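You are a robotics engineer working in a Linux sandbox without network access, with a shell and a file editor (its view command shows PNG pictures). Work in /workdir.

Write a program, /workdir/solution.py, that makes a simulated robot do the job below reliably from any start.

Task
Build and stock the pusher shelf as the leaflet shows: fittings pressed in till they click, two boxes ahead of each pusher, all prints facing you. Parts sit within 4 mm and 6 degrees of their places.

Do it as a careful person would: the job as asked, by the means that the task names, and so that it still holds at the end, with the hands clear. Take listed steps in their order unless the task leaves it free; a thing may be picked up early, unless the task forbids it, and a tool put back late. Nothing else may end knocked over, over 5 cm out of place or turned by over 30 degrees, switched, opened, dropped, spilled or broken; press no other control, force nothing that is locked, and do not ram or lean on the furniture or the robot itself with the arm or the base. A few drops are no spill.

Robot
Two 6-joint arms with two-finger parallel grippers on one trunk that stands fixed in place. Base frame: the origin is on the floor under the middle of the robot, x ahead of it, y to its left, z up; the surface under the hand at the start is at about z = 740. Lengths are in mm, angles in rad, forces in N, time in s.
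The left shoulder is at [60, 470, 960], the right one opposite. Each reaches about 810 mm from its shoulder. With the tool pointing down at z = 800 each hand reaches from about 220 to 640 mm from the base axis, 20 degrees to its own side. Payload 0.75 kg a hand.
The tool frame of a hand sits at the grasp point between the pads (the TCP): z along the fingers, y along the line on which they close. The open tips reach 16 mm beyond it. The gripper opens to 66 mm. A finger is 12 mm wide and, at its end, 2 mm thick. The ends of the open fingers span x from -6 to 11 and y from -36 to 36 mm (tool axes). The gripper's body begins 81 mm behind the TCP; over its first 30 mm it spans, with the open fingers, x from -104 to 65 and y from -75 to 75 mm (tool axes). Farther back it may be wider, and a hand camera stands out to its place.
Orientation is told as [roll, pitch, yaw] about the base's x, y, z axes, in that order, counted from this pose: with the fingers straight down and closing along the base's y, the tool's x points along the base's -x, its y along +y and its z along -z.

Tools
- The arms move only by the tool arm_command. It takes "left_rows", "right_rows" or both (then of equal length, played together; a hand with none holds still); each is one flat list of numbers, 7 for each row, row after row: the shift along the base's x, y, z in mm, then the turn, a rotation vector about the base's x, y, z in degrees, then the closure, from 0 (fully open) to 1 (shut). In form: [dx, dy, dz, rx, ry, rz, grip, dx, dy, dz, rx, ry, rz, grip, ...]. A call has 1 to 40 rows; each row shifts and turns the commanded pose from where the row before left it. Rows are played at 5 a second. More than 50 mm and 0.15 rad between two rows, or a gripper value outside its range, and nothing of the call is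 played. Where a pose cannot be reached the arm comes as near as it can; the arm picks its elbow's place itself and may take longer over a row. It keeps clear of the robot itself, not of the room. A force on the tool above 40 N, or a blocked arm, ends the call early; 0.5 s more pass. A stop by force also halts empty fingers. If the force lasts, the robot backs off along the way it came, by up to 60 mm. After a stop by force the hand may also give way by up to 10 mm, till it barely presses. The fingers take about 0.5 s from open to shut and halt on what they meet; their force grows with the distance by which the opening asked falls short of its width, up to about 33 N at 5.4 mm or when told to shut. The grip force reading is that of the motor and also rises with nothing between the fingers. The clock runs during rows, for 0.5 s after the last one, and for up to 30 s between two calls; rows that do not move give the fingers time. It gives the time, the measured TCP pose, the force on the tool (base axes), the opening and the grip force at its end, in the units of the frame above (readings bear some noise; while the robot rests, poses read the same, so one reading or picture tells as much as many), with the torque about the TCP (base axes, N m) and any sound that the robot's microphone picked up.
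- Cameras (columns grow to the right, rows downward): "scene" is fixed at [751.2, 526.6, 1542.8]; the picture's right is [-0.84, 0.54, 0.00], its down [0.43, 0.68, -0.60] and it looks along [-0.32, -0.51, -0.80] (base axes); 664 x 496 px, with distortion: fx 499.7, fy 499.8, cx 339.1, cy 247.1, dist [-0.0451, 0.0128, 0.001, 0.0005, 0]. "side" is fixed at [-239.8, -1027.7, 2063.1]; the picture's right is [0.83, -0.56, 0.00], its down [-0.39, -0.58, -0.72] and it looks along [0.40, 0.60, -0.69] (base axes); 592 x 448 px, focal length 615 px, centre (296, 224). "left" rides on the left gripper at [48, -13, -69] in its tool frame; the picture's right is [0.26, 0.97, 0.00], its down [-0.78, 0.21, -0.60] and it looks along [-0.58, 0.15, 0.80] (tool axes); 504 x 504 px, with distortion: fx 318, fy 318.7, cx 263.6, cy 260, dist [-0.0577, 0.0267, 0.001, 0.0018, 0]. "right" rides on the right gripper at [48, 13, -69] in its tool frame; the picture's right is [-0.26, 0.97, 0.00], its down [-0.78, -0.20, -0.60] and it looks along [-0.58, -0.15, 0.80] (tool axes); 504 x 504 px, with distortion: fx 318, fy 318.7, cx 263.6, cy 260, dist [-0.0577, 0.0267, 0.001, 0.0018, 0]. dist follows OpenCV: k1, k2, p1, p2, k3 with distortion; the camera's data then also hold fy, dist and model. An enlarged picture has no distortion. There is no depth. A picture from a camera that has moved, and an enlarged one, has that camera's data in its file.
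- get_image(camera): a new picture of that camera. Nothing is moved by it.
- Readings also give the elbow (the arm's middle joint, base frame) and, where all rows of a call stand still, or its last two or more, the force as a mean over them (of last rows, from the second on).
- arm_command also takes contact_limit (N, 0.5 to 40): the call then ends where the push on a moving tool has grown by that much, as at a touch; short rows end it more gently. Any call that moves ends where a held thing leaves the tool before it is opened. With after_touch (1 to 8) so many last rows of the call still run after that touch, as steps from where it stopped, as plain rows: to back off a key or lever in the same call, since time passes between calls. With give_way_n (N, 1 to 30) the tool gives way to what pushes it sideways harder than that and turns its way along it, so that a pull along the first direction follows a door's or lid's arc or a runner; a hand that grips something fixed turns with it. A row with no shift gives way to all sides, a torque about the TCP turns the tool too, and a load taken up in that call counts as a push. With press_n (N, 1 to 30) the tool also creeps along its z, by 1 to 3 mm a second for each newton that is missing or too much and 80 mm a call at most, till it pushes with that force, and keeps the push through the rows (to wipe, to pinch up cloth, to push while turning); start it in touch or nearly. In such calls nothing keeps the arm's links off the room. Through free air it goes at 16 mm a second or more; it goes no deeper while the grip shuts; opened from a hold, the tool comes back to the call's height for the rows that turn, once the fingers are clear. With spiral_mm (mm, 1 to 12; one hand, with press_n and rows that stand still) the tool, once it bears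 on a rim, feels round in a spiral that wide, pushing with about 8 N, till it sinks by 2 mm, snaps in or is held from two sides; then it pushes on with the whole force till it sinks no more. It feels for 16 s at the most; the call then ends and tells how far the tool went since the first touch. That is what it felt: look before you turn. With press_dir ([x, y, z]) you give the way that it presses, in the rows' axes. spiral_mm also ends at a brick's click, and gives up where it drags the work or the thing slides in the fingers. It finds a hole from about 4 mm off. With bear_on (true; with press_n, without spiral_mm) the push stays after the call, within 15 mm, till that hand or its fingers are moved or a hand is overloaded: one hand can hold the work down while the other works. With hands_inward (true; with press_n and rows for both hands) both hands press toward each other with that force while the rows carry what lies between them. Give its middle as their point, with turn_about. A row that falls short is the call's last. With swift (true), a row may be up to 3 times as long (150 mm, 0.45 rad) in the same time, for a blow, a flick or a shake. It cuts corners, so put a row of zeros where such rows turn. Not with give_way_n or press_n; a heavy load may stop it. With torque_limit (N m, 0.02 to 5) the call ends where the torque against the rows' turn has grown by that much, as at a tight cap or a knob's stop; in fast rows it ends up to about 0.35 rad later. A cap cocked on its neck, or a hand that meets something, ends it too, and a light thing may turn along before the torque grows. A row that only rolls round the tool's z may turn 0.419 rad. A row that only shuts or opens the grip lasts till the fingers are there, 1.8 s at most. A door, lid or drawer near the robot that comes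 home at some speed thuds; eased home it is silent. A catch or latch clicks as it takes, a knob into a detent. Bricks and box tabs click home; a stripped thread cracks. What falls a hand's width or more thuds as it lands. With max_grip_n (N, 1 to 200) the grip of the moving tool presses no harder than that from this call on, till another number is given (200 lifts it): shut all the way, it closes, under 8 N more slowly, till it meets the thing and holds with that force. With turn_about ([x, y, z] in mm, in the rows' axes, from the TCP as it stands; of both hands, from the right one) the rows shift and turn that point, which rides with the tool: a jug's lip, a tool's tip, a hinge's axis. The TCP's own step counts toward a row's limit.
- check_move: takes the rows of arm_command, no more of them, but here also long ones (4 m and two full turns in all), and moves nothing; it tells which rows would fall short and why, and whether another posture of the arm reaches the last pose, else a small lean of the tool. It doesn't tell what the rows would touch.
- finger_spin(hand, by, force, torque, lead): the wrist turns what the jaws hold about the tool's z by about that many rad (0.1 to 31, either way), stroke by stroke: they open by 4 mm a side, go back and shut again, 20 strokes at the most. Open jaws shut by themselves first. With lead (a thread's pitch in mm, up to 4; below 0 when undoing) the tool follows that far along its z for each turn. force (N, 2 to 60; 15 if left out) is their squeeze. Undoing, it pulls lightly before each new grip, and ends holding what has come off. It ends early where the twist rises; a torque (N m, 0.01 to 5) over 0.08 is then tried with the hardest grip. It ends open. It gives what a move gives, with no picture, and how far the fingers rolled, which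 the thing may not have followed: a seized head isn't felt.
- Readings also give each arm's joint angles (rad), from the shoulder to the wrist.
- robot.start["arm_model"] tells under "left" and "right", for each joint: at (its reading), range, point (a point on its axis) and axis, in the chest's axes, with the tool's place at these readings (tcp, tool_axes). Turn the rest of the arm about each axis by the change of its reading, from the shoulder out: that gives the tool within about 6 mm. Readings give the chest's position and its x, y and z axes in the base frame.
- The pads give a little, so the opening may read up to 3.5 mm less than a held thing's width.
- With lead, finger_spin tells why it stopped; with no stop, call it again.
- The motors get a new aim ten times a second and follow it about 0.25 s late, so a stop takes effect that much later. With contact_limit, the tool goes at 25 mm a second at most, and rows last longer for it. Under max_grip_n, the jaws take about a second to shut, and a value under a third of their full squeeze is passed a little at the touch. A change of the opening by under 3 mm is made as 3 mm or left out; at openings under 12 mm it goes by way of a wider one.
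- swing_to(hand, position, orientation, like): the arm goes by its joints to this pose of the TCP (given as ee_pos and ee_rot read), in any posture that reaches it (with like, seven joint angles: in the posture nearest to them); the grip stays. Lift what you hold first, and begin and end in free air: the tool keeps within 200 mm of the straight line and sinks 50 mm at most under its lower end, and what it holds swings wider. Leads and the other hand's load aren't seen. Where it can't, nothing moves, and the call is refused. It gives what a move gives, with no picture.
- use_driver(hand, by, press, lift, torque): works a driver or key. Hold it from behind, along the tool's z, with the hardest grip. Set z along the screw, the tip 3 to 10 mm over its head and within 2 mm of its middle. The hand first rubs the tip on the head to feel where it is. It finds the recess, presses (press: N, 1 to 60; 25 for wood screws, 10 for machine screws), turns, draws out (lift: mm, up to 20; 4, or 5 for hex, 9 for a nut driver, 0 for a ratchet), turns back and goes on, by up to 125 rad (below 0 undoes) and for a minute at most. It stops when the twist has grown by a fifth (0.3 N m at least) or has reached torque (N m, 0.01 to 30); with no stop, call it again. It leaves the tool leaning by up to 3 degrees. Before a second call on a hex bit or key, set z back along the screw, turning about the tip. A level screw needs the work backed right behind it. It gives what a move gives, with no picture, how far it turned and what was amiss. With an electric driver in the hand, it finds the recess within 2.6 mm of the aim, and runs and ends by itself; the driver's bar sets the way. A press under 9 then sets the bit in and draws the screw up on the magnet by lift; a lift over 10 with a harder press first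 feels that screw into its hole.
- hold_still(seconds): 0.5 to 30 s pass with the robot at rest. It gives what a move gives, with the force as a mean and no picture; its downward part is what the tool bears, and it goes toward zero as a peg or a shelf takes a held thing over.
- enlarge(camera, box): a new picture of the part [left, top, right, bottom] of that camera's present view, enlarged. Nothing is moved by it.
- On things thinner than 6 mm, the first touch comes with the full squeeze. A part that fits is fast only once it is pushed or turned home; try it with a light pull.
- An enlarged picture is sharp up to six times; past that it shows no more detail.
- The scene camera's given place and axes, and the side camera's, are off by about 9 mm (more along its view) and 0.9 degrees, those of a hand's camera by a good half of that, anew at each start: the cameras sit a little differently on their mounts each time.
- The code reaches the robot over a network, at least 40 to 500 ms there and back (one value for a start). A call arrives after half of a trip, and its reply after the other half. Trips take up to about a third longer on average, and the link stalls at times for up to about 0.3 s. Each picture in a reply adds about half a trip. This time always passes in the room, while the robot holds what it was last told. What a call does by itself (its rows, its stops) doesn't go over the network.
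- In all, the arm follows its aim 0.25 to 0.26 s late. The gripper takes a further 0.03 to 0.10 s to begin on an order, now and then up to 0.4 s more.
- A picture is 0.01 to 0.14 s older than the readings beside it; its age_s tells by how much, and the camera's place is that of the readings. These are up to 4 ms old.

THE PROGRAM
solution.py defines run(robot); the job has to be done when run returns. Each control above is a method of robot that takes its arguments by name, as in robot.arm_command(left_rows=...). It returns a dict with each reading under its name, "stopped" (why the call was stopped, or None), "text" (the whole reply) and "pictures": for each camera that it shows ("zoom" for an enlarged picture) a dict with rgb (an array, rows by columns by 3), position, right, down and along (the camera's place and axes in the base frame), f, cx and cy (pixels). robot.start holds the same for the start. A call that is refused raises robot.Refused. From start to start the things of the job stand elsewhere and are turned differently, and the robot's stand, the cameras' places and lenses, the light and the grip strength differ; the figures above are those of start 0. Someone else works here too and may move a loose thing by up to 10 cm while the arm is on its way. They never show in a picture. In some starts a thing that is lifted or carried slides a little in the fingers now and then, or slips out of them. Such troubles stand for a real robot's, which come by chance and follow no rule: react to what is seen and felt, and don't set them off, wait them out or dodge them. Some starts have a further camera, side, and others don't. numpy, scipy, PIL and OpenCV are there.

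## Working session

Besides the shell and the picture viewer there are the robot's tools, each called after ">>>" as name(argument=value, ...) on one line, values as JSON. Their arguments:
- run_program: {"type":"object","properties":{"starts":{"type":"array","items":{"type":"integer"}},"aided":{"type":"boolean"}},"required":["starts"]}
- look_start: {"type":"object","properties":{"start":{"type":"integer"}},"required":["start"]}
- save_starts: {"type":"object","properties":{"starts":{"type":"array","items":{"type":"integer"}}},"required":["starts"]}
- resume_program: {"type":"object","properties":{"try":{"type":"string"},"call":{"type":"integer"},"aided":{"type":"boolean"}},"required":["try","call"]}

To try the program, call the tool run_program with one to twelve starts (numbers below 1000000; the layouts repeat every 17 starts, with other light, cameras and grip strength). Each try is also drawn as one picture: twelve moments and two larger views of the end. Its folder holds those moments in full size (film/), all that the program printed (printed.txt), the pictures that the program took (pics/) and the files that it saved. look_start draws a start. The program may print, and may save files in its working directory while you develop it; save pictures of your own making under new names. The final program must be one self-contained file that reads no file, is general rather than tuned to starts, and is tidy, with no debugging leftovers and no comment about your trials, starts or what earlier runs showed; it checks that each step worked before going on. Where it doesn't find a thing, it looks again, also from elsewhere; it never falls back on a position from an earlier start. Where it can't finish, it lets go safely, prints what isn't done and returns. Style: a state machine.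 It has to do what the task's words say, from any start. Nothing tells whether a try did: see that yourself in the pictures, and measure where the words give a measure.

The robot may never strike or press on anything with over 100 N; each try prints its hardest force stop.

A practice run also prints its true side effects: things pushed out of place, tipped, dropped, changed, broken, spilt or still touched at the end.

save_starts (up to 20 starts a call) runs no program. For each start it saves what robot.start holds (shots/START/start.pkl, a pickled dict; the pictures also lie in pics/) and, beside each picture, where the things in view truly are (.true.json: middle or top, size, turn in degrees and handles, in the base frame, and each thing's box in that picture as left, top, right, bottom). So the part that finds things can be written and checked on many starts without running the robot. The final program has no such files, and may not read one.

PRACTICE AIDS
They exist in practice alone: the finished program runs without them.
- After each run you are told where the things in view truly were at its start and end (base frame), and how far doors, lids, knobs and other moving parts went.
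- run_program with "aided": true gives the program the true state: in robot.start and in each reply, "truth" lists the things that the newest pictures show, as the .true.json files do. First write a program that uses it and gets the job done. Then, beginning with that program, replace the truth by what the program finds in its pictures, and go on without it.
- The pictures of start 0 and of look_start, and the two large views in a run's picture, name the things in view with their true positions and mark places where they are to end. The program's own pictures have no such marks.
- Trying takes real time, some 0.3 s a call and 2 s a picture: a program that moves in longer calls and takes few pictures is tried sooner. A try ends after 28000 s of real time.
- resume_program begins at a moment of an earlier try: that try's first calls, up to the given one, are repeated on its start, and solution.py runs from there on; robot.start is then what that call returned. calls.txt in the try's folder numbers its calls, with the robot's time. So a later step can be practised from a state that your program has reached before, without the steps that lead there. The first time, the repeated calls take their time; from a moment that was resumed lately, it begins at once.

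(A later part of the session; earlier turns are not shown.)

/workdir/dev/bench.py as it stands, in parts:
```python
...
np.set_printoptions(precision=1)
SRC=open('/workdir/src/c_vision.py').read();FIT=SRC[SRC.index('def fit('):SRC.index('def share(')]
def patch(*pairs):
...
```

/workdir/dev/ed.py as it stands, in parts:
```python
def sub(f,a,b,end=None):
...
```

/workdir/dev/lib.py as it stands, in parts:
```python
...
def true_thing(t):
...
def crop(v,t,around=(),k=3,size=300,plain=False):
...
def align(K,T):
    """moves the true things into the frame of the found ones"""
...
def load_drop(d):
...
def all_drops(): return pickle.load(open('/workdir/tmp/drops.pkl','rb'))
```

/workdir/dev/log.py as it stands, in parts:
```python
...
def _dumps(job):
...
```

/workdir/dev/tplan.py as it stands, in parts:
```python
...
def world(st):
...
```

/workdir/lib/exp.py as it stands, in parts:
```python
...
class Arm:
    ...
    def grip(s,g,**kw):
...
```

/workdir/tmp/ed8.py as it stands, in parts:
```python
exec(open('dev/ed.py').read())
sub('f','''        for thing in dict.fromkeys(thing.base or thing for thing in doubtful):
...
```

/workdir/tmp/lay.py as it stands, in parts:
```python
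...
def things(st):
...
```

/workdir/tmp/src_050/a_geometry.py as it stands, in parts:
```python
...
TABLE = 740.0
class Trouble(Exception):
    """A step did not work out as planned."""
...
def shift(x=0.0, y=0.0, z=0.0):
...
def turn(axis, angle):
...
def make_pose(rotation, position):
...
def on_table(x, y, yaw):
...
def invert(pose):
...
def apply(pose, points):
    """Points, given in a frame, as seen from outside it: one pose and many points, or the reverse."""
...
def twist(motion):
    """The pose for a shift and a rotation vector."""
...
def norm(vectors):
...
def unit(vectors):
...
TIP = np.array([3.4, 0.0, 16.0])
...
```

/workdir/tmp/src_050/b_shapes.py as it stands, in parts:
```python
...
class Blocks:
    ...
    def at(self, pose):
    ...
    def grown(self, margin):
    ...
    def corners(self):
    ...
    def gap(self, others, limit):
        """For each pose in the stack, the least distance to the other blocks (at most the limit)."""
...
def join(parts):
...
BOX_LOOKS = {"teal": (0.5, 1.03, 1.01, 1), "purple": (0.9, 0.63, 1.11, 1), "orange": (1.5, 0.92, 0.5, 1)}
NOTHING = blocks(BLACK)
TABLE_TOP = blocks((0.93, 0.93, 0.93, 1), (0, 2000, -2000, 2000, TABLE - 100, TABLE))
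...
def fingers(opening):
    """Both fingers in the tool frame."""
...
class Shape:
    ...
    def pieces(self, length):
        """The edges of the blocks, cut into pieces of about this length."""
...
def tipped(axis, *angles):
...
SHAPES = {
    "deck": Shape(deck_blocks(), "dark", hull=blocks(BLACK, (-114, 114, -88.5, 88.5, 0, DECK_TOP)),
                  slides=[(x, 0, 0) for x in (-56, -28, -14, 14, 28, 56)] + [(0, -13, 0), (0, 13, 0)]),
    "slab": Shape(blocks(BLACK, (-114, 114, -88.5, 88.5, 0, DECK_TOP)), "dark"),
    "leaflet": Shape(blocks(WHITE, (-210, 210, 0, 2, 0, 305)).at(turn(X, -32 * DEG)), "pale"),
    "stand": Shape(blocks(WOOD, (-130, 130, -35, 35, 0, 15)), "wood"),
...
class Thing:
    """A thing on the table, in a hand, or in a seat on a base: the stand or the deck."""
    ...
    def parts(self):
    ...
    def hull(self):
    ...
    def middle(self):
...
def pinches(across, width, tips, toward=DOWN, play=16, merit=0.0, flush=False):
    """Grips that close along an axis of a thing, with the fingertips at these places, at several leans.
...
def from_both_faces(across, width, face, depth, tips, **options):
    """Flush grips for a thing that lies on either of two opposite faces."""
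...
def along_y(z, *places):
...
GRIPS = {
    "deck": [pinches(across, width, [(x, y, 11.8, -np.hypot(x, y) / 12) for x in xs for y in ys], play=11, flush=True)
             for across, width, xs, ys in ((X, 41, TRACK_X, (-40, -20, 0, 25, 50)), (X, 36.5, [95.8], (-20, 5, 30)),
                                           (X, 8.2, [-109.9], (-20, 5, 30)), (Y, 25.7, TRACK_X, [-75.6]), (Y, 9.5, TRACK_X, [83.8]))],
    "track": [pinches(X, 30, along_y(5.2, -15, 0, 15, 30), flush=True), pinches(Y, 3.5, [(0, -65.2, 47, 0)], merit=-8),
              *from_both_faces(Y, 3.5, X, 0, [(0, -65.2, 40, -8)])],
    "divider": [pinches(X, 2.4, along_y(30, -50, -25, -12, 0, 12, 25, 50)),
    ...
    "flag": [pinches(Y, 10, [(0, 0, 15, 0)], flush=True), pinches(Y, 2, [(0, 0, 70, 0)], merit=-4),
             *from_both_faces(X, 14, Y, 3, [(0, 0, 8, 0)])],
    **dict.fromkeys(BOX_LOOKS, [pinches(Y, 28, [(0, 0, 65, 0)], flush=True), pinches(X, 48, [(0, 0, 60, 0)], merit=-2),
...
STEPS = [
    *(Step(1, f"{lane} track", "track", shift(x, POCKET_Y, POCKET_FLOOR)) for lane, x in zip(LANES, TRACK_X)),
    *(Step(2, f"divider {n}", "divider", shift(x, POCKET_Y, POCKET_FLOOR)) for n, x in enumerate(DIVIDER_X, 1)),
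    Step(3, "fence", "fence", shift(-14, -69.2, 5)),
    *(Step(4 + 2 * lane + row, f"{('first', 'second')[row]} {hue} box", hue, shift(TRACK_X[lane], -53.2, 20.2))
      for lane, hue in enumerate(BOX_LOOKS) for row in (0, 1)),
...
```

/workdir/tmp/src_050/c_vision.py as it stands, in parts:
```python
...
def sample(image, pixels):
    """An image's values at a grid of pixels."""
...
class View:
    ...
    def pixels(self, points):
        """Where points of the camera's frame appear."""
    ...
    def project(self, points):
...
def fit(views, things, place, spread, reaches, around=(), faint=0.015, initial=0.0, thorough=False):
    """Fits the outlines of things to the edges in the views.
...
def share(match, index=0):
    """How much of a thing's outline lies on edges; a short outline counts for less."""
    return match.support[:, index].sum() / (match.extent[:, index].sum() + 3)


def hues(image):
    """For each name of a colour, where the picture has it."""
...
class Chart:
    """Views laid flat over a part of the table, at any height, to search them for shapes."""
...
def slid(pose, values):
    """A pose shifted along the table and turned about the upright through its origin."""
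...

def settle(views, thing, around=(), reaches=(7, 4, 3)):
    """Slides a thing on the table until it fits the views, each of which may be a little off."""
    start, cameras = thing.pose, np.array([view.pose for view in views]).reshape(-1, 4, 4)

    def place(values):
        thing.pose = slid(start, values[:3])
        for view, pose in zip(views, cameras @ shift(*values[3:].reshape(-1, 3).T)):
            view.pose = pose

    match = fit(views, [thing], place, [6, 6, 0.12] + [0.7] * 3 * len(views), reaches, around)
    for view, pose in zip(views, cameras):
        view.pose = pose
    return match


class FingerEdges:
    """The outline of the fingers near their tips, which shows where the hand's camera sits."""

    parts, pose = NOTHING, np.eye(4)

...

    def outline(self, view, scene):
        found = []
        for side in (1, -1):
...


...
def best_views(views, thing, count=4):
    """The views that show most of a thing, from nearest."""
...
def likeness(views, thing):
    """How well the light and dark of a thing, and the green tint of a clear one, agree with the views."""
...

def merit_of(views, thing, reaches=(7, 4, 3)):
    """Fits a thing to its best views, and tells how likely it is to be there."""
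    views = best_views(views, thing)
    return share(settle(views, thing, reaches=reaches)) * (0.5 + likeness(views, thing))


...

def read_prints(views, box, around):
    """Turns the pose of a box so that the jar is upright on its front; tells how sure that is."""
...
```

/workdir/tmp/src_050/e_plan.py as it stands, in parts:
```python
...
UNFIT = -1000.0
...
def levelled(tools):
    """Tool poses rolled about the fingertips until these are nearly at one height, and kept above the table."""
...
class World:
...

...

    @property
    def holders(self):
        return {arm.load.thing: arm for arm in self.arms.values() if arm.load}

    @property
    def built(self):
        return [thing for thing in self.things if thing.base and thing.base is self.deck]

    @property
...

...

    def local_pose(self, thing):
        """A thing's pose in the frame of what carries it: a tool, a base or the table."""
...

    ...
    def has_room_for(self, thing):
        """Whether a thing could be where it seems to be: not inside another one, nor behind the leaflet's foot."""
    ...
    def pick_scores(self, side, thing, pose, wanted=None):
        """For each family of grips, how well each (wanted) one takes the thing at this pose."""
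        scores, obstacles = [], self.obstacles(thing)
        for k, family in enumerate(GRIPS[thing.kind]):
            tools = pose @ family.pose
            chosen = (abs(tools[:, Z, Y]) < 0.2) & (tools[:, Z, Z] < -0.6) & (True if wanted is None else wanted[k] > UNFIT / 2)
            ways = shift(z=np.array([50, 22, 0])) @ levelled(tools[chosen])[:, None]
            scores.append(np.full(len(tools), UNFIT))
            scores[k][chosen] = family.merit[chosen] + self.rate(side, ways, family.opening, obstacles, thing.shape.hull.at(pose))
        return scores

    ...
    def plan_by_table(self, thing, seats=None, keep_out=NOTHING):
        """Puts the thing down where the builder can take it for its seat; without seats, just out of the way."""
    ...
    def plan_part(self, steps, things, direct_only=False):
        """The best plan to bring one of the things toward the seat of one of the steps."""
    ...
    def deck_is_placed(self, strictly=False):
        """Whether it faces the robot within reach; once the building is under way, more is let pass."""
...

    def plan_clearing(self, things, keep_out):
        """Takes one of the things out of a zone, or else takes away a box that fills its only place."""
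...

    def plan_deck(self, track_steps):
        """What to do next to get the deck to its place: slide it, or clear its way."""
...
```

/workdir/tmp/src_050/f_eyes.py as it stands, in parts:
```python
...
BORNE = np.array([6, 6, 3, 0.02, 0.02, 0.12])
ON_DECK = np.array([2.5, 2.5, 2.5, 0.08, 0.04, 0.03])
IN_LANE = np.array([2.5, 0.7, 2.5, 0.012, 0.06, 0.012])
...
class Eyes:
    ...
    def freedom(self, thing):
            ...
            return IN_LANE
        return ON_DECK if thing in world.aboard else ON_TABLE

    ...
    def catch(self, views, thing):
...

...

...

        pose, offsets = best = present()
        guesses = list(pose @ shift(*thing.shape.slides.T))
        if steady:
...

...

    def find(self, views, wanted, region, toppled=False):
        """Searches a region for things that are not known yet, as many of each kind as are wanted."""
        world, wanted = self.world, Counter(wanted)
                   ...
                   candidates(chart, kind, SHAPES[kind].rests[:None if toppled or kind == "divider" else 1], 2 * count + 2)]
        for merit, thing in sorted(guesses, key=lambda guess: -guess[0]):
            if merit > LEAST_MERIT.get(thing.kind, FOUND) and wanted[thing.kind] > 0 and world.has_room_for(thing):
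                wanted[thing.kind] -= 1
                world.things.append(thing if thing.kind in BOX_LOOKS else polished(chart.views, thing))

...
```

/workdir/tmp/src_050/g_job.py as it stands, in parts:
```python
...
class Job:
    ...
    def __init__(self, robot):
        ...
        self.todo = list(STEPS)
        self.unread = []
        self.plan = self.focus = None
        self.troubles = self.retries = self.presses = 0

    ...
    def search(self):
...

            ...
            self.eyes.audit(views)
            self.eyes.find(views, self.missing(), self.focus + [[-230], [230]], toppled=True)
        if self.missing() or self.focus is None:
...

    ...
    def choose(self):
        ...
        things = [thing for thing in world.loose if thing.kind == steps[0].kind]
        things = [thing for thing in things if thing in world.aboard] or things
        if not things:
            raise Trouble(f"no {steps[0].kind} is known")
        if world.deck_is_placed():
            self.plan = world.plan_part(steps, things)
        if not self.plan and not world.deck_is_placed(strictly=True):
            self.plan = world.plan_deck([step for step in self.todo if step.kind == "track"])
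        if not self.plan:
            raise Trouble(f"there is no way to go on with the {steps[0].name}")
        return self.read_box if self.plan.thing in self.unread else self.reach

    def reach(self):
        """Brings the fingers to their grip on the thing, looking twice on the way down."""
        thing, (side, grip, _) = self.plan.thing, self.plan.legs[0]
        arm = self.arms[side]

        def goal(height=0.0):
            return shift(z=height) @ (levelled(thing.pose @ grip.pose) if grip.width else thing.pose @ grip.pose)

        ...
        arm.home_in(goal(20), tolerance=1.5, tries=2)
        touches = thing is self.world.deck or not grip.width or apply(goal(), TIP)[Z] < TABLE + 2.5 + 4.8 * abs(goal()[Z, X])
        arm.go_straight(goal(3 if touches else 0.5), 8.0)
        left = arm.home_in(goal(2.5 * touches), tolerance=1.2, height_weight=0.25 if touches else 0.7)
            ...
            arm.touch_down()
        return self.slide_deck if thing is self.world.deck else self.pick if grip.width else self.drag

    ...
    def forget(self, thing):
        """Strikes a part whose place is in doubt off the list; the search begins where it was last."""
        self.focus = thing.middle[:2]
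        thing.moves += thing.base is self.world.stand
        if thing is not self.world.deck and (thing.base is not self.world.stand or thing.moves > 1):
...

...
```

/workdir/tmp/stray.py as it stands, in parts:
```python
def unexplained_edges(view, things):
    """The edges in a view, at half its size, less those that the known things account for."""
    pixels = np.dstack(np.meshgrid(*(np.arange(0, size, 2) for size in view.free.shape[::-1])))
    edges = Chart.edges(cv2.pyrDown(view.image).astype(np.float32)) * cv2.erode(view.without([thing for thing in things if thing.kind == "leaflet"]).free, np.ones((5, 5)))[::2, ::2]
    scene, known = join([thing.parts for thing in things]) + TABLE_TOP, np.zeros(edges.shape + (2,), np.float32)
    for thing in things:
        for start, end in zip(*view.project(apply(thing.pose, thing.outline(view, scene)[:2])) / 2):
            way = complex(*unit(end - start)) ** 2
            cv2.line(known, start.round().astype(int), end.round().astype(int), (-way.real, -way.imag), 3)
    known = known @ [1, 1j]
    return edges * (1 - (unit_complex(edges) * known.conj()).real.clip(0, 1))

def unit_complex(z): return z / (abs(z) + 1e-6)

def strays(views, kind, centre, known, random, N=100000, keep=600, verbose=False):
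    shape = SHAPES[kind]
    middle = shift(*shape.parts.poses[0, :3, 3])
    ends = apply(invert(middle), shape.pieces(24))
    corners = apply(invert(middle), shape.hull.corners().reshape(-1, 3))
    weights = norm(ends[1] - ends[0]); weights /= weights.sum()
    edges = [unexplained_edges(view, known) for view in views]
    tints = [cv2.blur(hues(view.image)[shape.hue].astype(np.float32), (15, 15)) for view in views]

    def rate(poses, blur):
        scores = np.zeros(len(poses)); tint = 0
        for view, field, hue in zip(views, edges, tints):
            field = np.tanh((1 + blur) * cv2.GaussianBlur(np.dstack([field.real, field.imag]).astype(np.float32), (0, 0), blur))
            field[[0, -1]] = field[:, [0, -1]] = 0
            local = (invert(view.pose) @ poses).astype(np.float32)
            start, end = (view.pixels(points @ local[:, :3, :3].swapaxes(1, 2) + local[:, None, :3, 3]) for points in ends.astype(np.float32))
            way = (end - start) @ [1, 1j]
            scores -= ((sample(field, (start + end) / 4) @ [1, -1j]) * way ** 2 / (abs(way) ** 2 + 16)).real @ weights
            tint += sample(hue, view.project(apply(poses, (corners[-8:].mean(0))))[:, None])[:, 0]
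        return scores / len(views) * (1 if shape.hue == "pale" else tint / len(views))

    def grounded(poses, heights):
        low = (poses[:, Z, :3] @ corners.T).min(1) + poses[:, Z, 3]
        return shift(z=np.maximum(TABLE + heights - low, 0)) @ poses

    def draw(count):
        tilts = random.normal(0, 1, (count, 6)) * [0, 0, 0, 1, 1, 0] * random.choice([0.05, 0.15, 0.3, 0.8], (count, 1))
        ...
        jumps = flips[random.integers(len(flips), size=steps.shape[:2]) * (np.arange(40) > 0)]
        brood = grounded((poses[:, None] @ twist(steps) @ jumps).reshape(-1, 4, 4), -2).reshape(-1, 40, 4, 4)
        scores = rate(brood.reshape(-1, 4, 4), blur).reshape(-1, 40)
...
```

View /workdir/tmp/a.png

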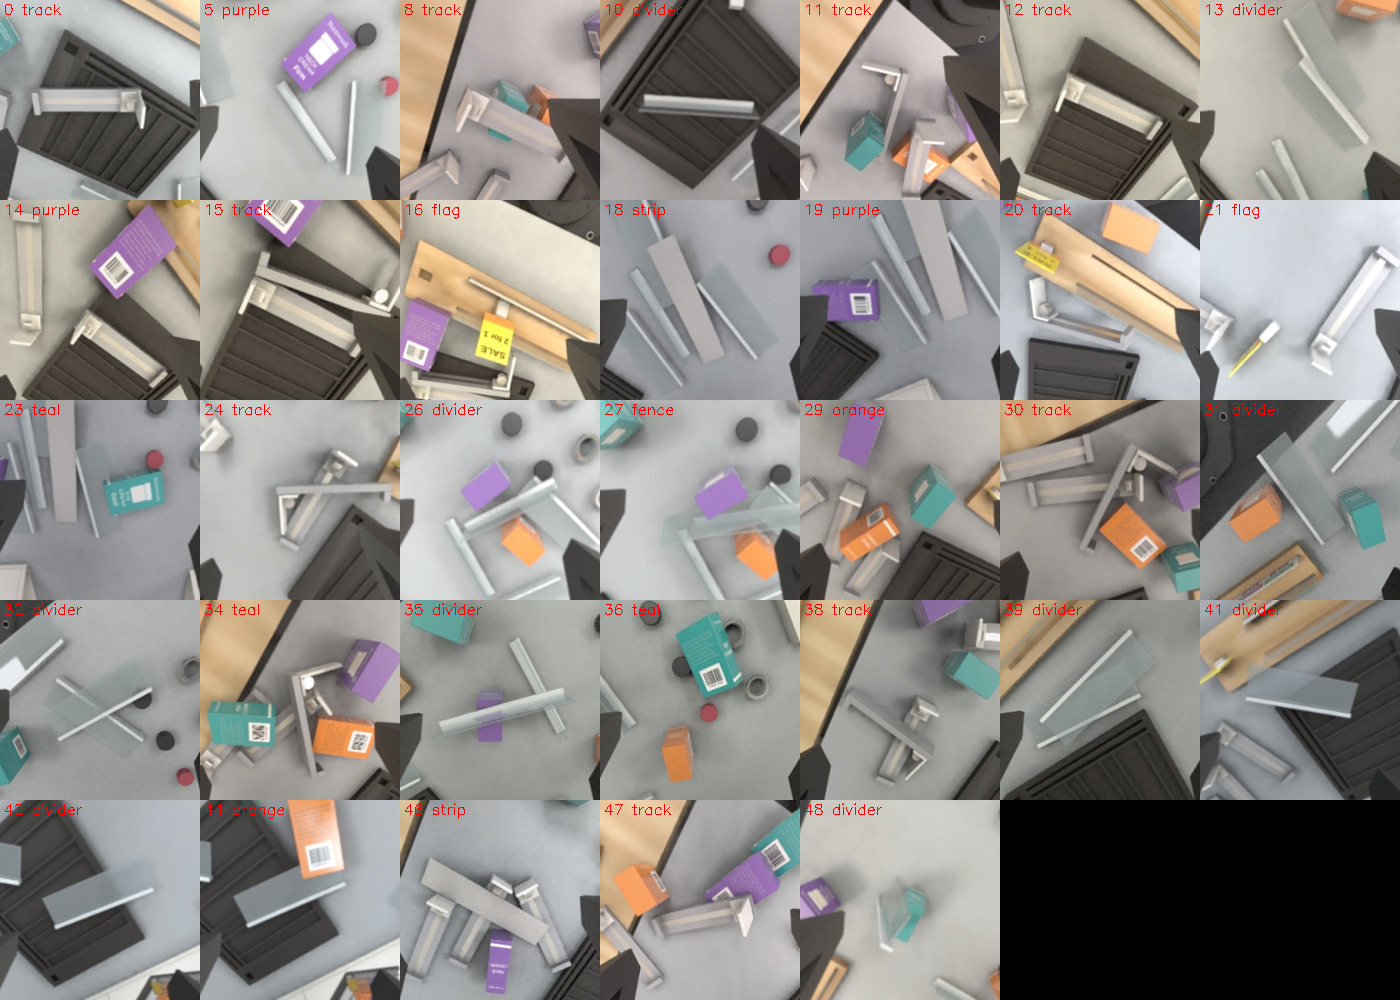

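```bash
cd /workdir; export OMP_NUM_THREADS=1 OPENBLAS_NUM_THREADS=1; sed -i 's/poses\[:, None\] @ twist(steps) @ jumps/poses[:, None] @ twist(steps.reshape(-1, 6)).reshape(jumps.shape) @ jumps/' tmp/stray.py; (python3 tmp/ts.py "[0,8,10,13,14,16]" tmp/b1.png > tmp/o1.txt 2>&1 &  python3 tmp/ts.py "[18,24,26,35,47,48]" tmp/b2.png > tmp/o2.txt 2>&1; wait); cat tmp/o1.txt tmp/o2.txt | tail -20; python3 -c "
import cv2,numpy as np;cv2.imwrite('tmp/a.png',np.vstack([cv2.imread('tmp/b1.png'),cv2.imread('tmp/b2.png')]))"
```

```text
0 track merit 0.60 sh 0.66 lk 0.40 s 0.35 (top s 0.36, 3) err 6 gap 1 low 17  12s+0s
8 track merit 0.59 sh 0.60 lk 0.48 s 0.35 (top s 0.35, 8) err 7 gap 30 low 81  9s+0s
10 divider merit 0.99 sh 0.73 lk 0.86 s 0.40 (top s 0.41, 9) err 17 gap 3 low 19  10s+0s
13 divider merit 1.26 sh 0.74 lk 1.19 s 0.45 (top s 0.47, 8) err 21 gap 30 low 2  8s+0s
14 purple merit 0.46 sh 0.73 lk 0.13 s 0.28 (top s 0.29, 20) err 5 gap 4 low 20  6s+0s
16 flag merit 0.49 sh 0.65 lk 0.25 s 0.38 (top s 0.38, 19) err -1 gap -3 low 19  6s+0s
18 strip merit 1.15 sh 0.86 lk 0.84 s 0.42 (top s 0.42, 4) err 22 gap 1 low -0  9s+0s
24 track merit 0.79 sh 0.73 lk 0.58 s 0.35 (top s 0.35, 7) err 5 gap 1 low 6  10s+0s
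26 divider merit 0.92 sh 0.63 lk 0.95 s 0.36 (top s 0.38, 8) err 20 gap 6 low -0  8s+0s
35 divider merit 1.20 sh 0.76 lk 1.07 s 0.42 (top s 0.48, 16) err 22 gap -0 low 82  9s+0s
47 track merit 0.54 sh 0.60 lk 0.41 s 0.30 (top s 0.33, 13) err -1 gap 13 low 1  9s+1s
48 divider merit 0.77 sh 0.60 lk 0.79 s 0.38 (top s 0.39, 23) err -1 gap 30 low -0  7s+0s
```

View /workdir/tmp/a.png

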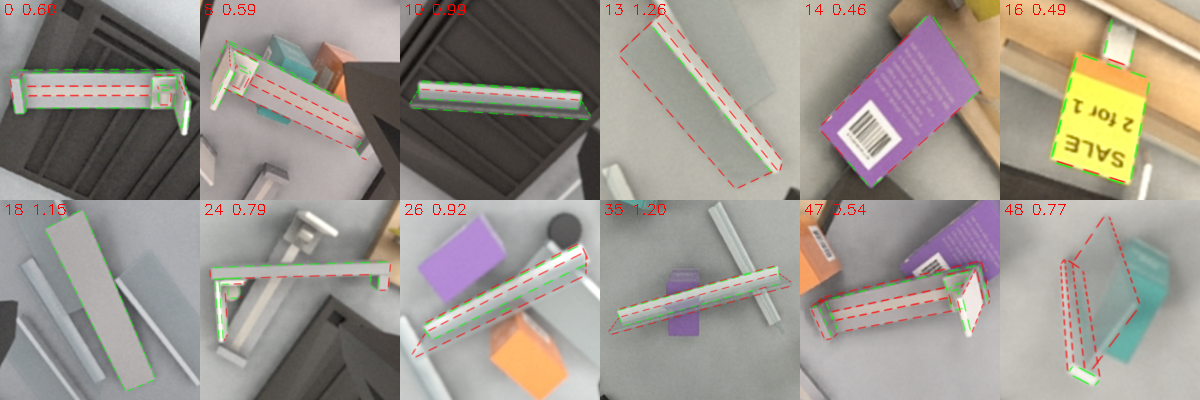

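```bash
cd /workdir; export OMP_NUM_THREADS=1 OPENBLAS_NUM_THREADS=1; cat > tmp/e1.py <<'E'
exec(open('dev/ed.py').read())
# shapes
sub('b','''    def outline(self, view, scene):
        """The pieces of its edges''','''    @property
    def is_propped(self):
        """Whether it lies loose on or against another thing, and not flat on the table."""
        heights, *flat = (np.sort(self.shape.hull.at(pose).corners()[..., Z]) for pose in (shift(z=-TABLE) @ self.pose, *self.shape.rests))
        return not self.base and abs(flat - heights).max((1, 2)).min() > 4

    def outline(self, view, scene):
        """The pieces of its edges''')
sub('b','''              *from_both_faces(Y, 3.5, X, 0, [(0, -65.2, 40, -8)])],''','''              *from_both_faces(Y, 3.5, X, 0, [(0, -65.2, 40, -8)]), *from_both_faces(Z, 9, X, 0, along_y(4.5, -15, 10, 35), merit=-8),
              pinches(X, 30, along_y(7, -20, 0, 20), toward=(0, 0, 1), flush=True)],''')
sub('b','''             *from_both_faces(X, 14, Y, 3, [(0, 0, 8, 0)])],''','''             *from_both_faces(X, 14, Y, 3, [(0, 0, 8, 0)]), *from_both_faces(Y, 2, X, -4, [(0, 0, 45, -4), (0, 0, 70, -4)])],''')
# vision
sub('c','''    """Slides a thing on the table until it fits the views, each of which may be a little off."""''','''    return match


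class FingerEdges''',end=None) if 0 else None
s=open('src/c_vision.py').read()
a=s.index('def settle(');b=s.index('class FingerEdges')
s=s[:a]+'''def settle(views, thing, around=(), reaches=(7, 4, 3)):
    """Slides a thing on the table, or moves a propped one freely, until it fits the views, each of which may be a little off."""
    start, cameras = thing.pose, np.array([view.pose for view in views]).reshape(-1, 4, 4)
    pivot, length, free = thing.shape.parts.poses[0], thing.shape.length, thing.is_propped
    spread = [*(4 + 4 * length), *(0.06 + 0.1 * length)] if free else [6, 6, 0.12]

    def place(values):
        own, errors = np.split(values, [len(spread)])
        thing.pose = start @ pivot @ twist(own) @ invert(pivot) if free else slid(start, own)
        for view, pose in zip(views, cameras @ shift(*errors.reshape(-1, 3).T)):
            view.pose = pose

    match = fit(views, [thing], place, spread + [0.7] * 3 * len(views), reaches, around)
    for view, pose in zip(views, cameras):
        view.pose = pose
    return match


'''+s[b:]
s=s.replace('''def merit_of(views, thing, reaches=(7, 4, 3)):''','def merit_of(views, thing, around=()):').replace('share(settle(views, thing, reaches=reaches)) * (0.5','share(settle(views, thing, around)) * (0.5')
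s=s.replace('''def read_prints(''','''def unexplained_edges(view, things):
    """The edges in a view, at half its size, less those that the known things account for."""
    free = view.without([thing for thing in things if thing.kind == "leaflet"]).free
    edges = Chart.edges(cv2.pyrDown(view.image).astype(np.float32)) * cv2.erode(free, np.ones((5, 5)))[::2, ::2]
    scene, known = join([thing.parts for thing in things]) + TABLE_TOP, np.zeros(edges.shape + (2,), np.float32)
    for thing in things:
        for start, end in zip(*view.project(apply(thing.pose, thing.outline(view, scene)[:2])) / 2):
            normal = -complex(*unit(end - start)) ** 2
            cv2.line(known, start.round().astype(int), end.round().astype(int), (normal.real, normal.imag), 3)
    edges *= 1 - (np.exp(1j * np.angle(edges)) * (known @ [1, -1j])).real.clip(0, 1)
    return np.dstack([edges.real, edges.imag]).astype(np.float32)


class Swarm:
    """Finds a thing that has fallen and may lie anyhow: random poses are bred till they lie on unexplained edges."""

    BROOD = 40

    def __init__(self, views, kind, known, random):
        self.views, self.kind, self.shape, self.random = views, kind, SHAPES[kind], random
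        self.pivot = self.shape.parts.poses[0]
        self.ends = apply(invert(self.pivot), self.shape.pieces(24)).astype(np.float32)
        self.corners = apply(invert(self.pivot), self.shape.hull.corners().reshape(-1, 3))
        self.edges = [unexplained_edges(view, known) for view in views]
        self.tints = [cv2.blur(hues(view.image)[self.shape.hue].astype(np.float32), (15, 15)) for view in views]

    def rate(self, poses, blur):
        """How well the outline lies on edges at each pose of the pivot, and a coloured thing on its hue."""
        scores = tint = 0
        for view, edges, hue in zip(self.views, self.edges, self.tints):
            field = np.pad(np.tanh((1 + blur) * cv2.GaussianBlur(edges, (0, 0), blur))[1:-1, 1:-1], ((1, 1), (1, 1), (0, 0)))
            local = (invert(view.pose) @ poses).astype(np.float32)
            start, end = (view.pixels(points @ local[:, :3, :3].swapaxes(1, 2) + local[:, None, :3, 3]) for points in self.ends)
            way = (end - start) @ [1, 1j]
            scores -= (sample(field, (start + end) / 4) @ [1, -1j] * way ** 2 / (abs(way) ** 2 + 16)).real @ norm(self.ends[1] - self.ends[0])
            tint += sample(hue, view.project(apply(poses, self.corners[-8:].mean(0)))[:, None])[:, 0]
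        return scores if self.shape.hue == "pale" else scores * tint

    def lifted(self, poses, heights):
        """The poses raised, where need be, till the lowest corner is at these heights over the table."""
        lowest = (poses[:, Z, :3] @ self.corners.T).min(1) + poses[:, Z, 3]
        return shift(z=np.maximum(TABLE + heights - lowest, 0)) @ poses

    def scatter(self, centre, count):
        """Random poses about a place, most of them low and nearly as on the table."""
        random = self.random
        tilts = random.normal(0, (0, 0, 0, 1, 1, 0), (count, 6)) * random.choice([0.05, 0.15, 0.3, 0.8], (count, 1))
        rests = make_pose(random.choice(self.shape.rests, count)[:, :3, :3], (0, 0, 0))
        poses = on_table(*random.normal(centre, 70, (count, 2)).T, random.uniform(0, 2 * np.pi, count)) @ twist(tilts) @ rests
        return self.lifted(poses, random.choice([0, 0, 0, 0, 14, 14, 28, 50, 82], count))

    def search(self, centre, count):
        """The likeliest things, no two of them alike."""
        random, length = self.random, self.shape.length
        flips = np.array([np.eye(4)] * 12 + [turn(axis, np.pi) for axis in (X, Y, Z)] + tipped(length.argmax(), 90, -90))
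        batches = (self.scatter(centre, 20000) for _ in range(8))
        poses = np.concatenate([batch[np.argsort(-self.rate(batch, 2.5))[:90]] for batch in batches])
        for blur in np.geomspace(2.5, 0.7, 12):
            parents = np.repeat(poses, self.BROOD, 0)
            steps = random.normal(0, (*(2 + 6 * length), *(0.03 + 0.15 * length)), (len(parents), 6)) * random.uniform(0, blur, (len(parents), 1))
            brood = self.lifted(parents @ twist(steps) @ random.choice(flips, len(parents)), -2)
            brood[::self.BROOD] = poses
            scores = self.rate(brood, blur).reshape(len(poses), -1)
            families = np.argsort(-scores.max(1))[:int(0.82 * len(poses))]
            poses = brood[families * self.BROOD + scores[families].argmax(1)]
        marks = np.array([apply(pose, self.corners) for pose in poses])
        alike = np.tril(abs(marks[:, None] - marks).max((2, 3)) < 8, -1).any(1)
        return [Thing(self.kind, pose @ invert(self.pivot)) for pose in poses[~alike][:count]]


def read_prints(''')
open('src/c_vision.py','w').write(s)
# eyes
sub('f','''ON_DECK = np''','''PROPPED = np.array([3, 3, 1.5, 0.03, 0.03, 0.04])
ON_DECK = np''')
sub('f','return ON_DECK if thing in world.aboard else ON_TABLE','return ON_DECK if thing.base else PROPPED if thing.is_propped else ON_TABLE')
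sub('f','''        guesses = list(pose @ shift(*thing.shape.slides.T))''','''        guesses = [guess for guess in pose @ shift(*thing.shape.slides.T) if freedoms[thing][Z] or abs(guess - pose)[Z, 3] < 2]''')
sub('f','''    def find(self, views, wanted, region, toppled=False):
        """Searches a region for things that are not known yet, as many of each kind as are wanted."""''','''    def find(self, views, wanted, region, toppled=False, propped=False):
        """Searches a region for things that are not known yet, as many of each kind as are wanted."""''')
sub('f','''        for merit, thing in sorted(guesses, key=lambda guess: -guess[0]):''','''        strays = [thing for kind in wanted if propped for thing in Swarm(views, kind, world.things, world.random).search(region.mean(0), 14)]
        guesses += [(merit_of(views, thing, world.things) - 0.04, thing) for thing in strays]
        for merit, thing in sorted(guesses, key=lambda guess: -guess[0]):''')
sub('f','thing if thing.kind in BOX_LOOKS else polished','thing if thing.kind in BOX_LOOKS or thing in strays else polished')
# plan
s=open('src/e_plan.py').read()
a=s.index('    @property\n    def aboard');b=s.index('    def local_pose')
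s=s[:a]+s[b:]
open('src/e_plan.py','w').write(s)
sub('e','''        """For each family of grips, how well each (wanted) one takes the thing at this pose."""
        scores, obstacles = [], self.obstacles(thing)''','''        """For each family of grips, how well each (wanted) one takes the thing at this pose.

        Where it lies on the deck or the stand, the fingertips may come down on these as on the table.
        """
        floors = [self.deck, self.stand] * Thing(thing.kind, pose).is_propped * (not thing.base)
        scores, obstacles = [], self.obstacles(thing, *floors) + join([floor.hull for floor in floors]).at(shift(z=-6))''')
sub('e','''            chosen = (abs(tools[:, Z, Y]) < 0.2) &''','''            slant = abs(tools[:, Z, Y])
            chosen = (slant < 0.55) &''')
sub('e','''family.merit[chosen] + self.rate(side, ways, family.opening, obstacles, thing.shape.hull.at(pose))''','''((family.merit - 30 * np.maximum(slant - 0.15, 0))[chosen]
                                 + self.rate(side, ways, family.opening, obstacles, thing.shape.hull.at(pose)))''')
s=open('src/e_plan.py').read()
a=s.index('    def plan_clearing');b=s.index('    def plan_deck')
s=s[:a]+'''    def plan_clearing(self, things, keep_out=NOTHING):
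        """Takes one of the things out of a zone, or else takes away what hems it in or fills its only place."""
        for thing in things:
            plan = self.plan_by_table(thing, keep_out=keep_out)
            if plan.score > UNFIT / 2:
                return plan
        for thing, bar in itertools.product(things, self.loose):
            if bar is not thing and bar.moves < 2 and not bar.base and (bar.kind in BOX_LOOKS or bar.hull.gap(thing.hull, 60) < 60):
                without = copy.copy(self)
                without.things = [other for other in self.things if other is not bar]
                wish = without.plan_by_table(thing, keep_out=keep_out)
                if wish.score > UNFIT / 2:
                    places = [thing.shape.hull.at(pose).grown(15) for pose in (thing.pose, wish.legs[0].target)]
                    plan = self.plan_by_table(bar, keep_out=keep_out + join(places))
                    if plan.score > UNFIT / 2:
                        return plan
        return None

    def plan_tidying(self, steps):
        """Takes the topmost part that lies on other things: to its seat if it is due, or else to a free place."""
        for thing in sorted((thing for thing in self.loose if thing.is_propped), key=lambda thing: -thing.middle[Z]):
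            due = thing.kind == steps[0].kind and self.deck_is_placed()
            plan = due and self.plan_part(steps, [thing]) or self.plan_clearing([thing])
            if plan:
                return plan
        return None

'''+s[b:]
open('src/e_plan.py','w').write(s)
# job
sub('g','''        things = [thing for thing in things if thing in world.aboard] or things
        if not things:
            raise Trouble(f"no {steps[0].kind} is known")
        if world.deck_is_placed():
            self.plan = world.plan_part(steps, things)
''','''        self.plan = world.plan_tidying(steps)
        if not self.plan and not things:
            self.focus = self.lost.get(steps[0].kind)
            raise Trouble(f"no {steps[0].kind} is known")
        if not self.plan and world.deck_is_placed():
            self.plan = world.plan_part(steps, things)
''')
sub('g','''        if not self.plan:
            raise Trouble(f"there is no way''','''        self.plan = self.plan or world.plan_clearing([thing for thing in things if thing.moves < 3 and not thing.base])
        if not self.plan:
            raise Trouble(f"there is no way''')
sub('g','''        self.unread = []
''','''        self.unread, self.lost = [], {}
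''')
sub('g','[[-230], [230]], toppled=True)','[[-230], [230]], toppled=True, propped=True)')
sub('g','''        self.focus = None
        return self.choose''','''        self.lost, self.focus = {**dict.fromkeys(self.missing(), self.focus), **self.lost}, None
        return self.choose''')
sub('g','''        self.focus = thing.middle[:2]
''','''        self.focus = self.lost[thing.kind] = thing.middle[:2]
''')
sub('g','''        touches = thing is self.world.deck or not grip.width or apply(goal(), TIP)[Z] < TABLE + 2.5 + 4.8 * abs(goal()[Z, X])
''','''        lowest = shift(*apply(goal(-2.5 - 4.8 * abs(goal()[Z, X])), TIP))
        floors = TABLE_TOP + world.deck.hull + world.stand.hull
        touches = thing is world.deck or not grip.width or POINT.at(lowest).gap(floors, 1) < 0
''')
sub('g','''        thing, (side, grip, _) = self.plan.thing, self.plan.legs[0]
        arm = self.arms[side]

        def goal(height=0.0):''','''        world, thing, (side, grip, _) = self.world, self.plan.thing, self.plan.legs[0]
        arm = self.arms[side]

        def goal(height=0.0):''')
sub('g','return self.slide_deck if thing is self.world.deck else','return self.slide_deck if thing is world.deck else')
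sub('g','''        lowest = shift(*apply(goal(-2.5 - 4.8 * abs(goal()[Z, X])), TIP))
        floors = TABLE_TOP + world.deck.hull + world.stand.hull
        touches = thing is world.deck or not grip.width or POINT.at(lowest).gap(floors, 1) < 0
''','''        floors = TABLE_TOP + join([world.deck.hull, world.stand.hull] * thing.is_propped)
        touches = thing is world.deck or not grip.width or fingers(grip.opening).at(goal(-2.5)).gap(floors, 1) < 0
''')
E
sed -i '/^sub(.c.,.*Slides a thing on the table until it fits the views, each/,/if 0 else None$/d' tmp/e1.py; python3 tmp/e1.py && python3 - <<'E'
exec(open('/workdir/dev/lib.py').read())
# does the new 'touches' test agree with the old one for things on the table?
for kind in ('track','divider','teal','fence','strip','flag'):
    for r,rest in enumerate(SHAPES[kind].rests):
        P=on_table(400,0,0)@rest;n=bad=0
        for fam in GRIPS[kind]:
            T=P@fam.pose;ok=(abs(T[:,Z,Y])<.55)&(T[:,Z,Z]<-.6)
            for g in levelled(T[ok]):
                old=apply(g,TIP)[Z]<TABLE+2.5+4.8*abs(g[Z,X]);new=fingers(fam.opening).at(shift(z=-2.5)@g).gap(TABLE_TOP,1)<0;n+=1;bad+=old!=new
        print(kind,r,n,bad,bool(Thing(kind,P).is_propped),end=' | ')
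E
```

```text
track 0 138 0 False | track 1 108 0 False | track 2 108 0 False | divider 0 182 0 False | divider 1 130 0 False | teal 0 100 0 False | teal 1 82 0 False | teal 2 82 0 False | teal 3 82 0 False | teal 4 82 0 False | fence 0 130 0 False | fence 1 130 0 False | strip 0 182 0 False | strip 1 130 0 False | strip 2 130 0 False | flag 0 76 6 False | flag 1 26 22 False | flag 2 26 22 False | 
```

```bash
cd /workdir; export OMP_NUM_THREADS=1 OPENBLAS_NUM_THREADS=1; sed -i 's/at(goal(-2.5)).gap(floors, 1)/at(goal(-3)).gap(floors, 1)/' src/g_job.py; cat > dev/tdrops.py <<'E'
exec(open('/workdir/dev/lib.py').read())
D=all_drops();ims=[];last=None;out={}
for i in eval(sys.argv[1]):
    d=D[i];job,V=load_drop(d);w=job.world;V=V[:3];job.todo=list(STEPS);job.lost={};t0=time.time()
    if last and last[0]==d['run']:
        for t in last[1]:
            if job.missing(t.kind).total()>(t.kind==d['kind']) and w.has_room_for(t): w.things.append(t)
    job.eyes.audit(V);known=list(w.things);miss=job.missing();log=[]
    room=w.has_room_for;mo=merit_of;M={}
    def merit_of(views,t,around=()):
        M[t]=mo(views,t,around);return M[t]
    job.eyes.find(V,miss,job.focus+[[-230],[230]],toppled=True,propped=True);merit_of=mo
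    new=[t for t in w.things if t not in known]
    T=[true_thing(u) for u in d['truth']];U=[(true_thing(u).kind,np.array(u['centre'])) for u in d['truth']]
    G=align([t for t in known if t.kind in BOX_LOOKS or t.kind=='deck'],T) if T else np.eye(4)
    def e(t):
        c=apply(t.pose,{'track':(0,0,10.5),'divider':(0,0,22)}.get(t.kind,t.shape.hull.poses[0,:3,3]))
        return min((norm(apply(G,u)-c) for k,u in U if k==t.kind),default=-1)
    print(i,d['kind'],'|',', '.join('%s%s %.2f e%.0f'%(t.kind,'*'*int(t.is_propped),M.get(t,0),e(t)) for t in new),'| left',*['%s(best %.2f)'%(k,max([m for t,m in M.items() if t.kind==k and t not in new and room(t)],default=0)) for k in job.missing()],'%.0fs'%(time.time()-t0),flush=True)
    last=(d['run'],[t for t in w.things if t.kind not in('deck','stand','leaflet') and not t.base and (t in new or t.is_propped or last and t in last[1])])
    out[i]=_dumps(job)
pickle.dump(out,open(f'/workdir/tmp/found_{sys.argv[2]}.pkl','wb'))
E
(python3 dev/tdrops.py "range(0,24)" a > tmp/o1.txt 2>&1 &  python3 dev/tdrops.py "range(24,49)" b > tmp/o2.txt 2>&1; wait); cat tmp/o1.txt tmp/o2.txt | cut -c1-170
```

```text
Traceback (most recent call last):
  File "/workdir/dev/tdrops.py", line 12, in <module>
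    job.eyes.find(V,miss,job.focus+[[-230],[230]],toppled=True,propped=True);merit_of=mo
    ~~~~~~~~~~~~~^^^^^^^^^^^^^^^^^^^^^^^^^^^^^^^^^^^^^^^^^^^^^^^^^^^^^^^^^^^
  File "/workdir/src/f_eyes.py", line 152, in find
    strays = [thing for kind in wanted if propped for thing in Swarm(views, kind, world.things, world.random).search(region.mean(0), 14)]
                                                               ~~~~~~~~~~~~~~~~~~~~~~~~~~~~~~~~~~~~~~~~~~~~~~~~~~~~~^^^^^^^^^^^^^^^^^^^^
  File "/workdir/src/c_vision.py", line 491, in search
    poses = np.concatenate([batch[np.argsort(-self.rate(batch, 2.5))[:90]] for batch in batches])
                                                                                        ^^^^^^^
  File "/workdir/src/c_vision.py", line 490, in <genexpr>
    batches = (self.scatter(centre, 20000) for _ in range(8))
               ~~~~~~~~~~~~^^^^^^^^^^^^^^^
  File "/workdir/src/c_vision.py", line 482, in scatter
    rests = make_pose(random.choice(self.shape.rests, count)[:, :3, :3], (0, 0, 0))
  File "/workdir/src/a_geometry.py", line 48, in make_pose
    pose[..., :3, :3] = rotation
    ~~~~^^^^^^^^^^^^^
ValueError: could not broadcast input array from shape (20000,3,3) into shape (3,3)
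Traceback (most recent call last):
  File "/workdir/dev/tdrops.py", line 12, in <module>
    job.eyes.find(V,miss,job.focus+[[-230],[230]],toppled=True,propped=True);merit_of=mo
    ~~~~~~~~~~~~~^^^^^^^^^^^^^^^^^^^^^^^^^^^^^^^^^^^^^^^^^^^^^^^^^^^^^^^^^^^
  File "/workdir/src/f_eyes.py", line 152, in find
    strays = [thing for kind in wanted if propped for thing in Swarm(views, kind, world.things, world.random).search(region.mean(0), 14)]
                                                               ~~~~~~~~~~~~~~~~~~~~~~~~~~~~~~~~~~~~~~~~~~~~~~~~~~~~~^^^^^^^^^^^^^^^^^^^^
  File "/workdir/src/c_vision.py", line 491, in search
    poses = np.concatenate([batch[np.argsort(-self.rate(batch, 2.5))[:90]] for batch in batches])
                                                                                        ^^^^^^^
  File "/workdir/src/c_vision.py", line 490, in <genexpr>
    batches = (self.scatter(centre, 20000) for _ in range(8))
               ~~~~~~~~~~~~^^^^^^^^^^^^^^^
  File "/workdir/src/c_vision.py", line 482, in scatter
    rests = make_pose(random.choice(self.shape.rests, count)[:, :3, :3], (0, 0, 0))
  File "/workdir/src/a_geometry.py", line 48, in make_pose
    pose[..., :3, :3] = rotation
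    ~~~~^^^^^^^^^^^^^
ValueError: could not broadcast input array from shape (20000,3,3) into shape (3,3)
```

```bash
cd /workdir; export OMP_NUM_THREADS=1 OPENBLAS_NUM_THREADS=1; sed -i 's/\[:, :3, :3\], (0, 0, 0))$/[:, :3, :3], np.zeros((count, 3)))/' src/c_vision.py; git diff --stat 2>/dev/null | tail -1; grep -n "np.zeros((count, 3))" src/*.py | cut -c1-80; (python3 dev/tdrops.py "range(0,24)" a > tmp/o1.txt 2>&1 &  python3 dev/tdrops.py "range(24,49)" b > tmp/o2.txt 2>&1; wait); cat tmp/o1.txt tmp/o2.txt | tail -50 | cut -c1-170
```

```text
src/c_vision.py:482:        rests = make_pose(random.choice(self.shape.rests, co
0 track | track* 0.60 e1 | left 19s
1 flag | flag 0.76 e-1 | left 11s
2 divider | divider 1.14 e2 | left 11s
3 divider | divider 1.07 e4 | left track(best 0.23) 27s
4 track | track* 0.82 e2 | left track(best 0.36) 16s
5 purple |  | left track(best 0.12) purple(best 0.25) 20s
6 track | track 0.65 e1 | left 15s
7 flag | flag* 0.54 e-1 | left 9s
8 track | track* 0.59 e2, orange 0.38 e2 | left teal(best 0.22) 24s
9 track | track 0.69 e1 | left 15s
10 divider | divider* 0.97 e4, flag* 0.58 e-1 | left 20s
11 track | track 0.76 e1 | left track(best 0.45) orange(best 0.24) 24s
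12 track | track* 0.63 e2 | left 16s
13 divider | divider* 1.26 e2 | left divider(best 0.68) 11s
14 purple | purple* 0.45 e5 | left 9s
15 track | track* 0.60 e2 | left 17s
16 flag | flag* 0.48 e-1 | left 13s
17 divider | divider 1.24 e2 | left 11s
18 strip | strip* 1.15 e2 | left divider(best 0.13) 22s
19 purple | purple* 0.63 e1 | left divider(best 0.08) 17s
20 track | track* 0.76 e1 | left divider(best 0.23) 26s
21 flag | flag* 0.66 e-1 | left divider(best 0.36) 17s
22 track | track 0.73 e0 | left divider(best 0.25) 22s
23 teal | teal 0.32 e24 | left divider(best 0.12) 16s
24 track | track* 0.79 e2 | left 16s
25 divider | divider* 1.04 e2 | left 11s
26 divider | divider* 0.86 e2 | left 12s
27 fence |  | left track(best 0.21) divider(best 0.41) fence(best 0.35) 32s
28 teal | teal 0.67 e4 | left track(best 0.29) divider(best 0.34) 27s
29 orange | orange* 0.71 e2 | left 10s
30 track | track* 0.69 e1, orange 0.61 e1 | left 23s
31 divider | divider 1.32 e2 | left track(best 0.14) 27s
32 divider | divider* 1.21 e1, orange 0.55 e1 | left track(best 0.29) 29s
33 strip | strip 0.84 e176 | left track(best 0.20) 28s
34 teal | track* 0.78 e3, teal* 0.50 e2 | left track(best 0.34) orange(best 0.14) 28s
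35 divider | divider* 1.20 e1 | left 12s
36 teal | teal* 0.45 e2 | left 7s
37 track | track 0.83 e1 | left 19s
38 track | track* 0.72 e2, purple 0.35 e1 | left 22s
39 divider |  | left divider(best 0.40) 13s
40 fence | fence 0.60 e1 | left divider(best 0.42) 16s
41 divider | divider* 1.04 e3 | left 14s
42 divider | divider* 0.89 e3 | left 12s
43 track | track 0.85 e2 | left 18s
44 orange | orange* 0.64 e4 | left 8s
45 purple | purple 0.82 e0 | left 8s
46 strip |  | left strip(best 0.55) 16s
47 track |  | left track(best 0.54) teal(best 0.22) purple(best 0.32) 24s
48 divider | divider* 0.77 e-1, teal 0.37 e-1 | left track(best 0.17) 29s
```

```bash
cd /workdir; export OMP_NUM_THREADS=1 OPENBLAS_NUM_THREADS=1; cat > tmp/ts.py <<'E'
exec(open('/workdir/dev/lib.py').read())
D=all_drops();ims=[]
for i,kind in eval(sys.argv[1]):
    d=D[i];job,V=load_drop(d);w=job.world;V=V[:3];kind=kind or d['kind']
    job.eyes.audit(V);c=Swarm(V,kind,w.things,np.random.default_rng(0)).search(job.focus,14);M=[]
    for t in c:
        B=best_views(V,t);sh=share(settle(B,t,w.things));lk=likeness(B,t);M.append((sh*(0.5+lk),sh,lk,t))
    M.sort(key=lambda m:-m[0]);m=M[0];t=m[-1]
    print(i,kind,['%.2f=%.2f,%.2f'%m[:3] for m in M[:3]],'room',w.has_room_for(t),'gap %.0f'%t.hull.gap(join([u.hull for u in w.things]),30),t.middle,'focus',job.focus,flush=True)
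    for v in V[:3]:
        im=crop(v,t,w.things,2,200);cv2.putText(im,"%d %.2f"%(i,m[0]),(3,14),0,.5,(0,0,255),1);ims.append(im)
ims+=[ims[0]*0]*(-len(ims)%6);cv2.imwrite(sys.argv[2],np.vstack([np.hstack(ims[i:i+6]) for i in range(0,len(ims),6)]))
E
cat > tmp/ts2.sh <<'E'
(python3 tmp/ts.py "$1" tmp/b1.png > tmp/o1.txt 2>&1 &  python3 tmp/ts.py "$2" tmp/b2.png > tmp/o2.txt 2>&1; wait); cat tmp/o1.txt tmp/o2.txt | tail -20; python3 -c "
import cv2,numpy as np;cv2.imwrite('tmp/a.png',np.vstack([cv2.imread('tmp/b1.png'),cv2.imread('tmp/b2.png')]))"
E
sh tmp/ts2.sh "[(5,0),(23,0),(33,0),(39,0)]" "[(46,0),(47,'purple'),(27,0),(47,'teal')]"
```

```text
5 purple ['0.19=0.30,0.13', '0.18=0.29,0.15', '0.18=0.29,0.14'] room True gap 1 [462.2 325.3 769.8] focus [497.6 300.3]
23 teal ['0.33=0.44,0.25', '0.32=0.45,0.22', '0.31=0.42,0.25'] room True gap 1 [599.4 408.9 762.4] focus [606.6 371.5]
33 strip ['0.32=0.38,0.36', '0.31=0.36,0.36', '0.26=0.32,0.31'] room False gap -11 [387.7 484.8 769.2] focus [410.8 467.8]
39 divider ['0.47=0.47,0.51', '0.46=0.45,0.51'] room False gap -13 [323.   85.6 748.4] focus [428.6  92.5]
46 strip ['0.39=0.39,0.48', '0.22=0.28,0.27', '0.20=0.32,0.13'] room True gap 30 [ 499.  -277.2  761.2] focus [ 432.9 -153.6]
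47 purple ['0.30=0.43,0.19', '0.15=0.26,0.07', '0.14=0.26,0.05'] room True gap 30 [ 400.4 -184.2  768.8] focus [ 442.4 -220.1]
27 fence ['0.35=0.50,0.21', '0.35=0.50,0.20', '0.35=0.49,0.21'] room True gap -0 [470.1 296.6 773.7] focus [440.4 273. ]
47 teal ['0.22=0.39,0.06', '0.20=0.34,0.09', '0.18=0.32,0.08'] room True gap 14 [ 329.7 -162.2  788.4] focus [ 442.4 -220.1]
```

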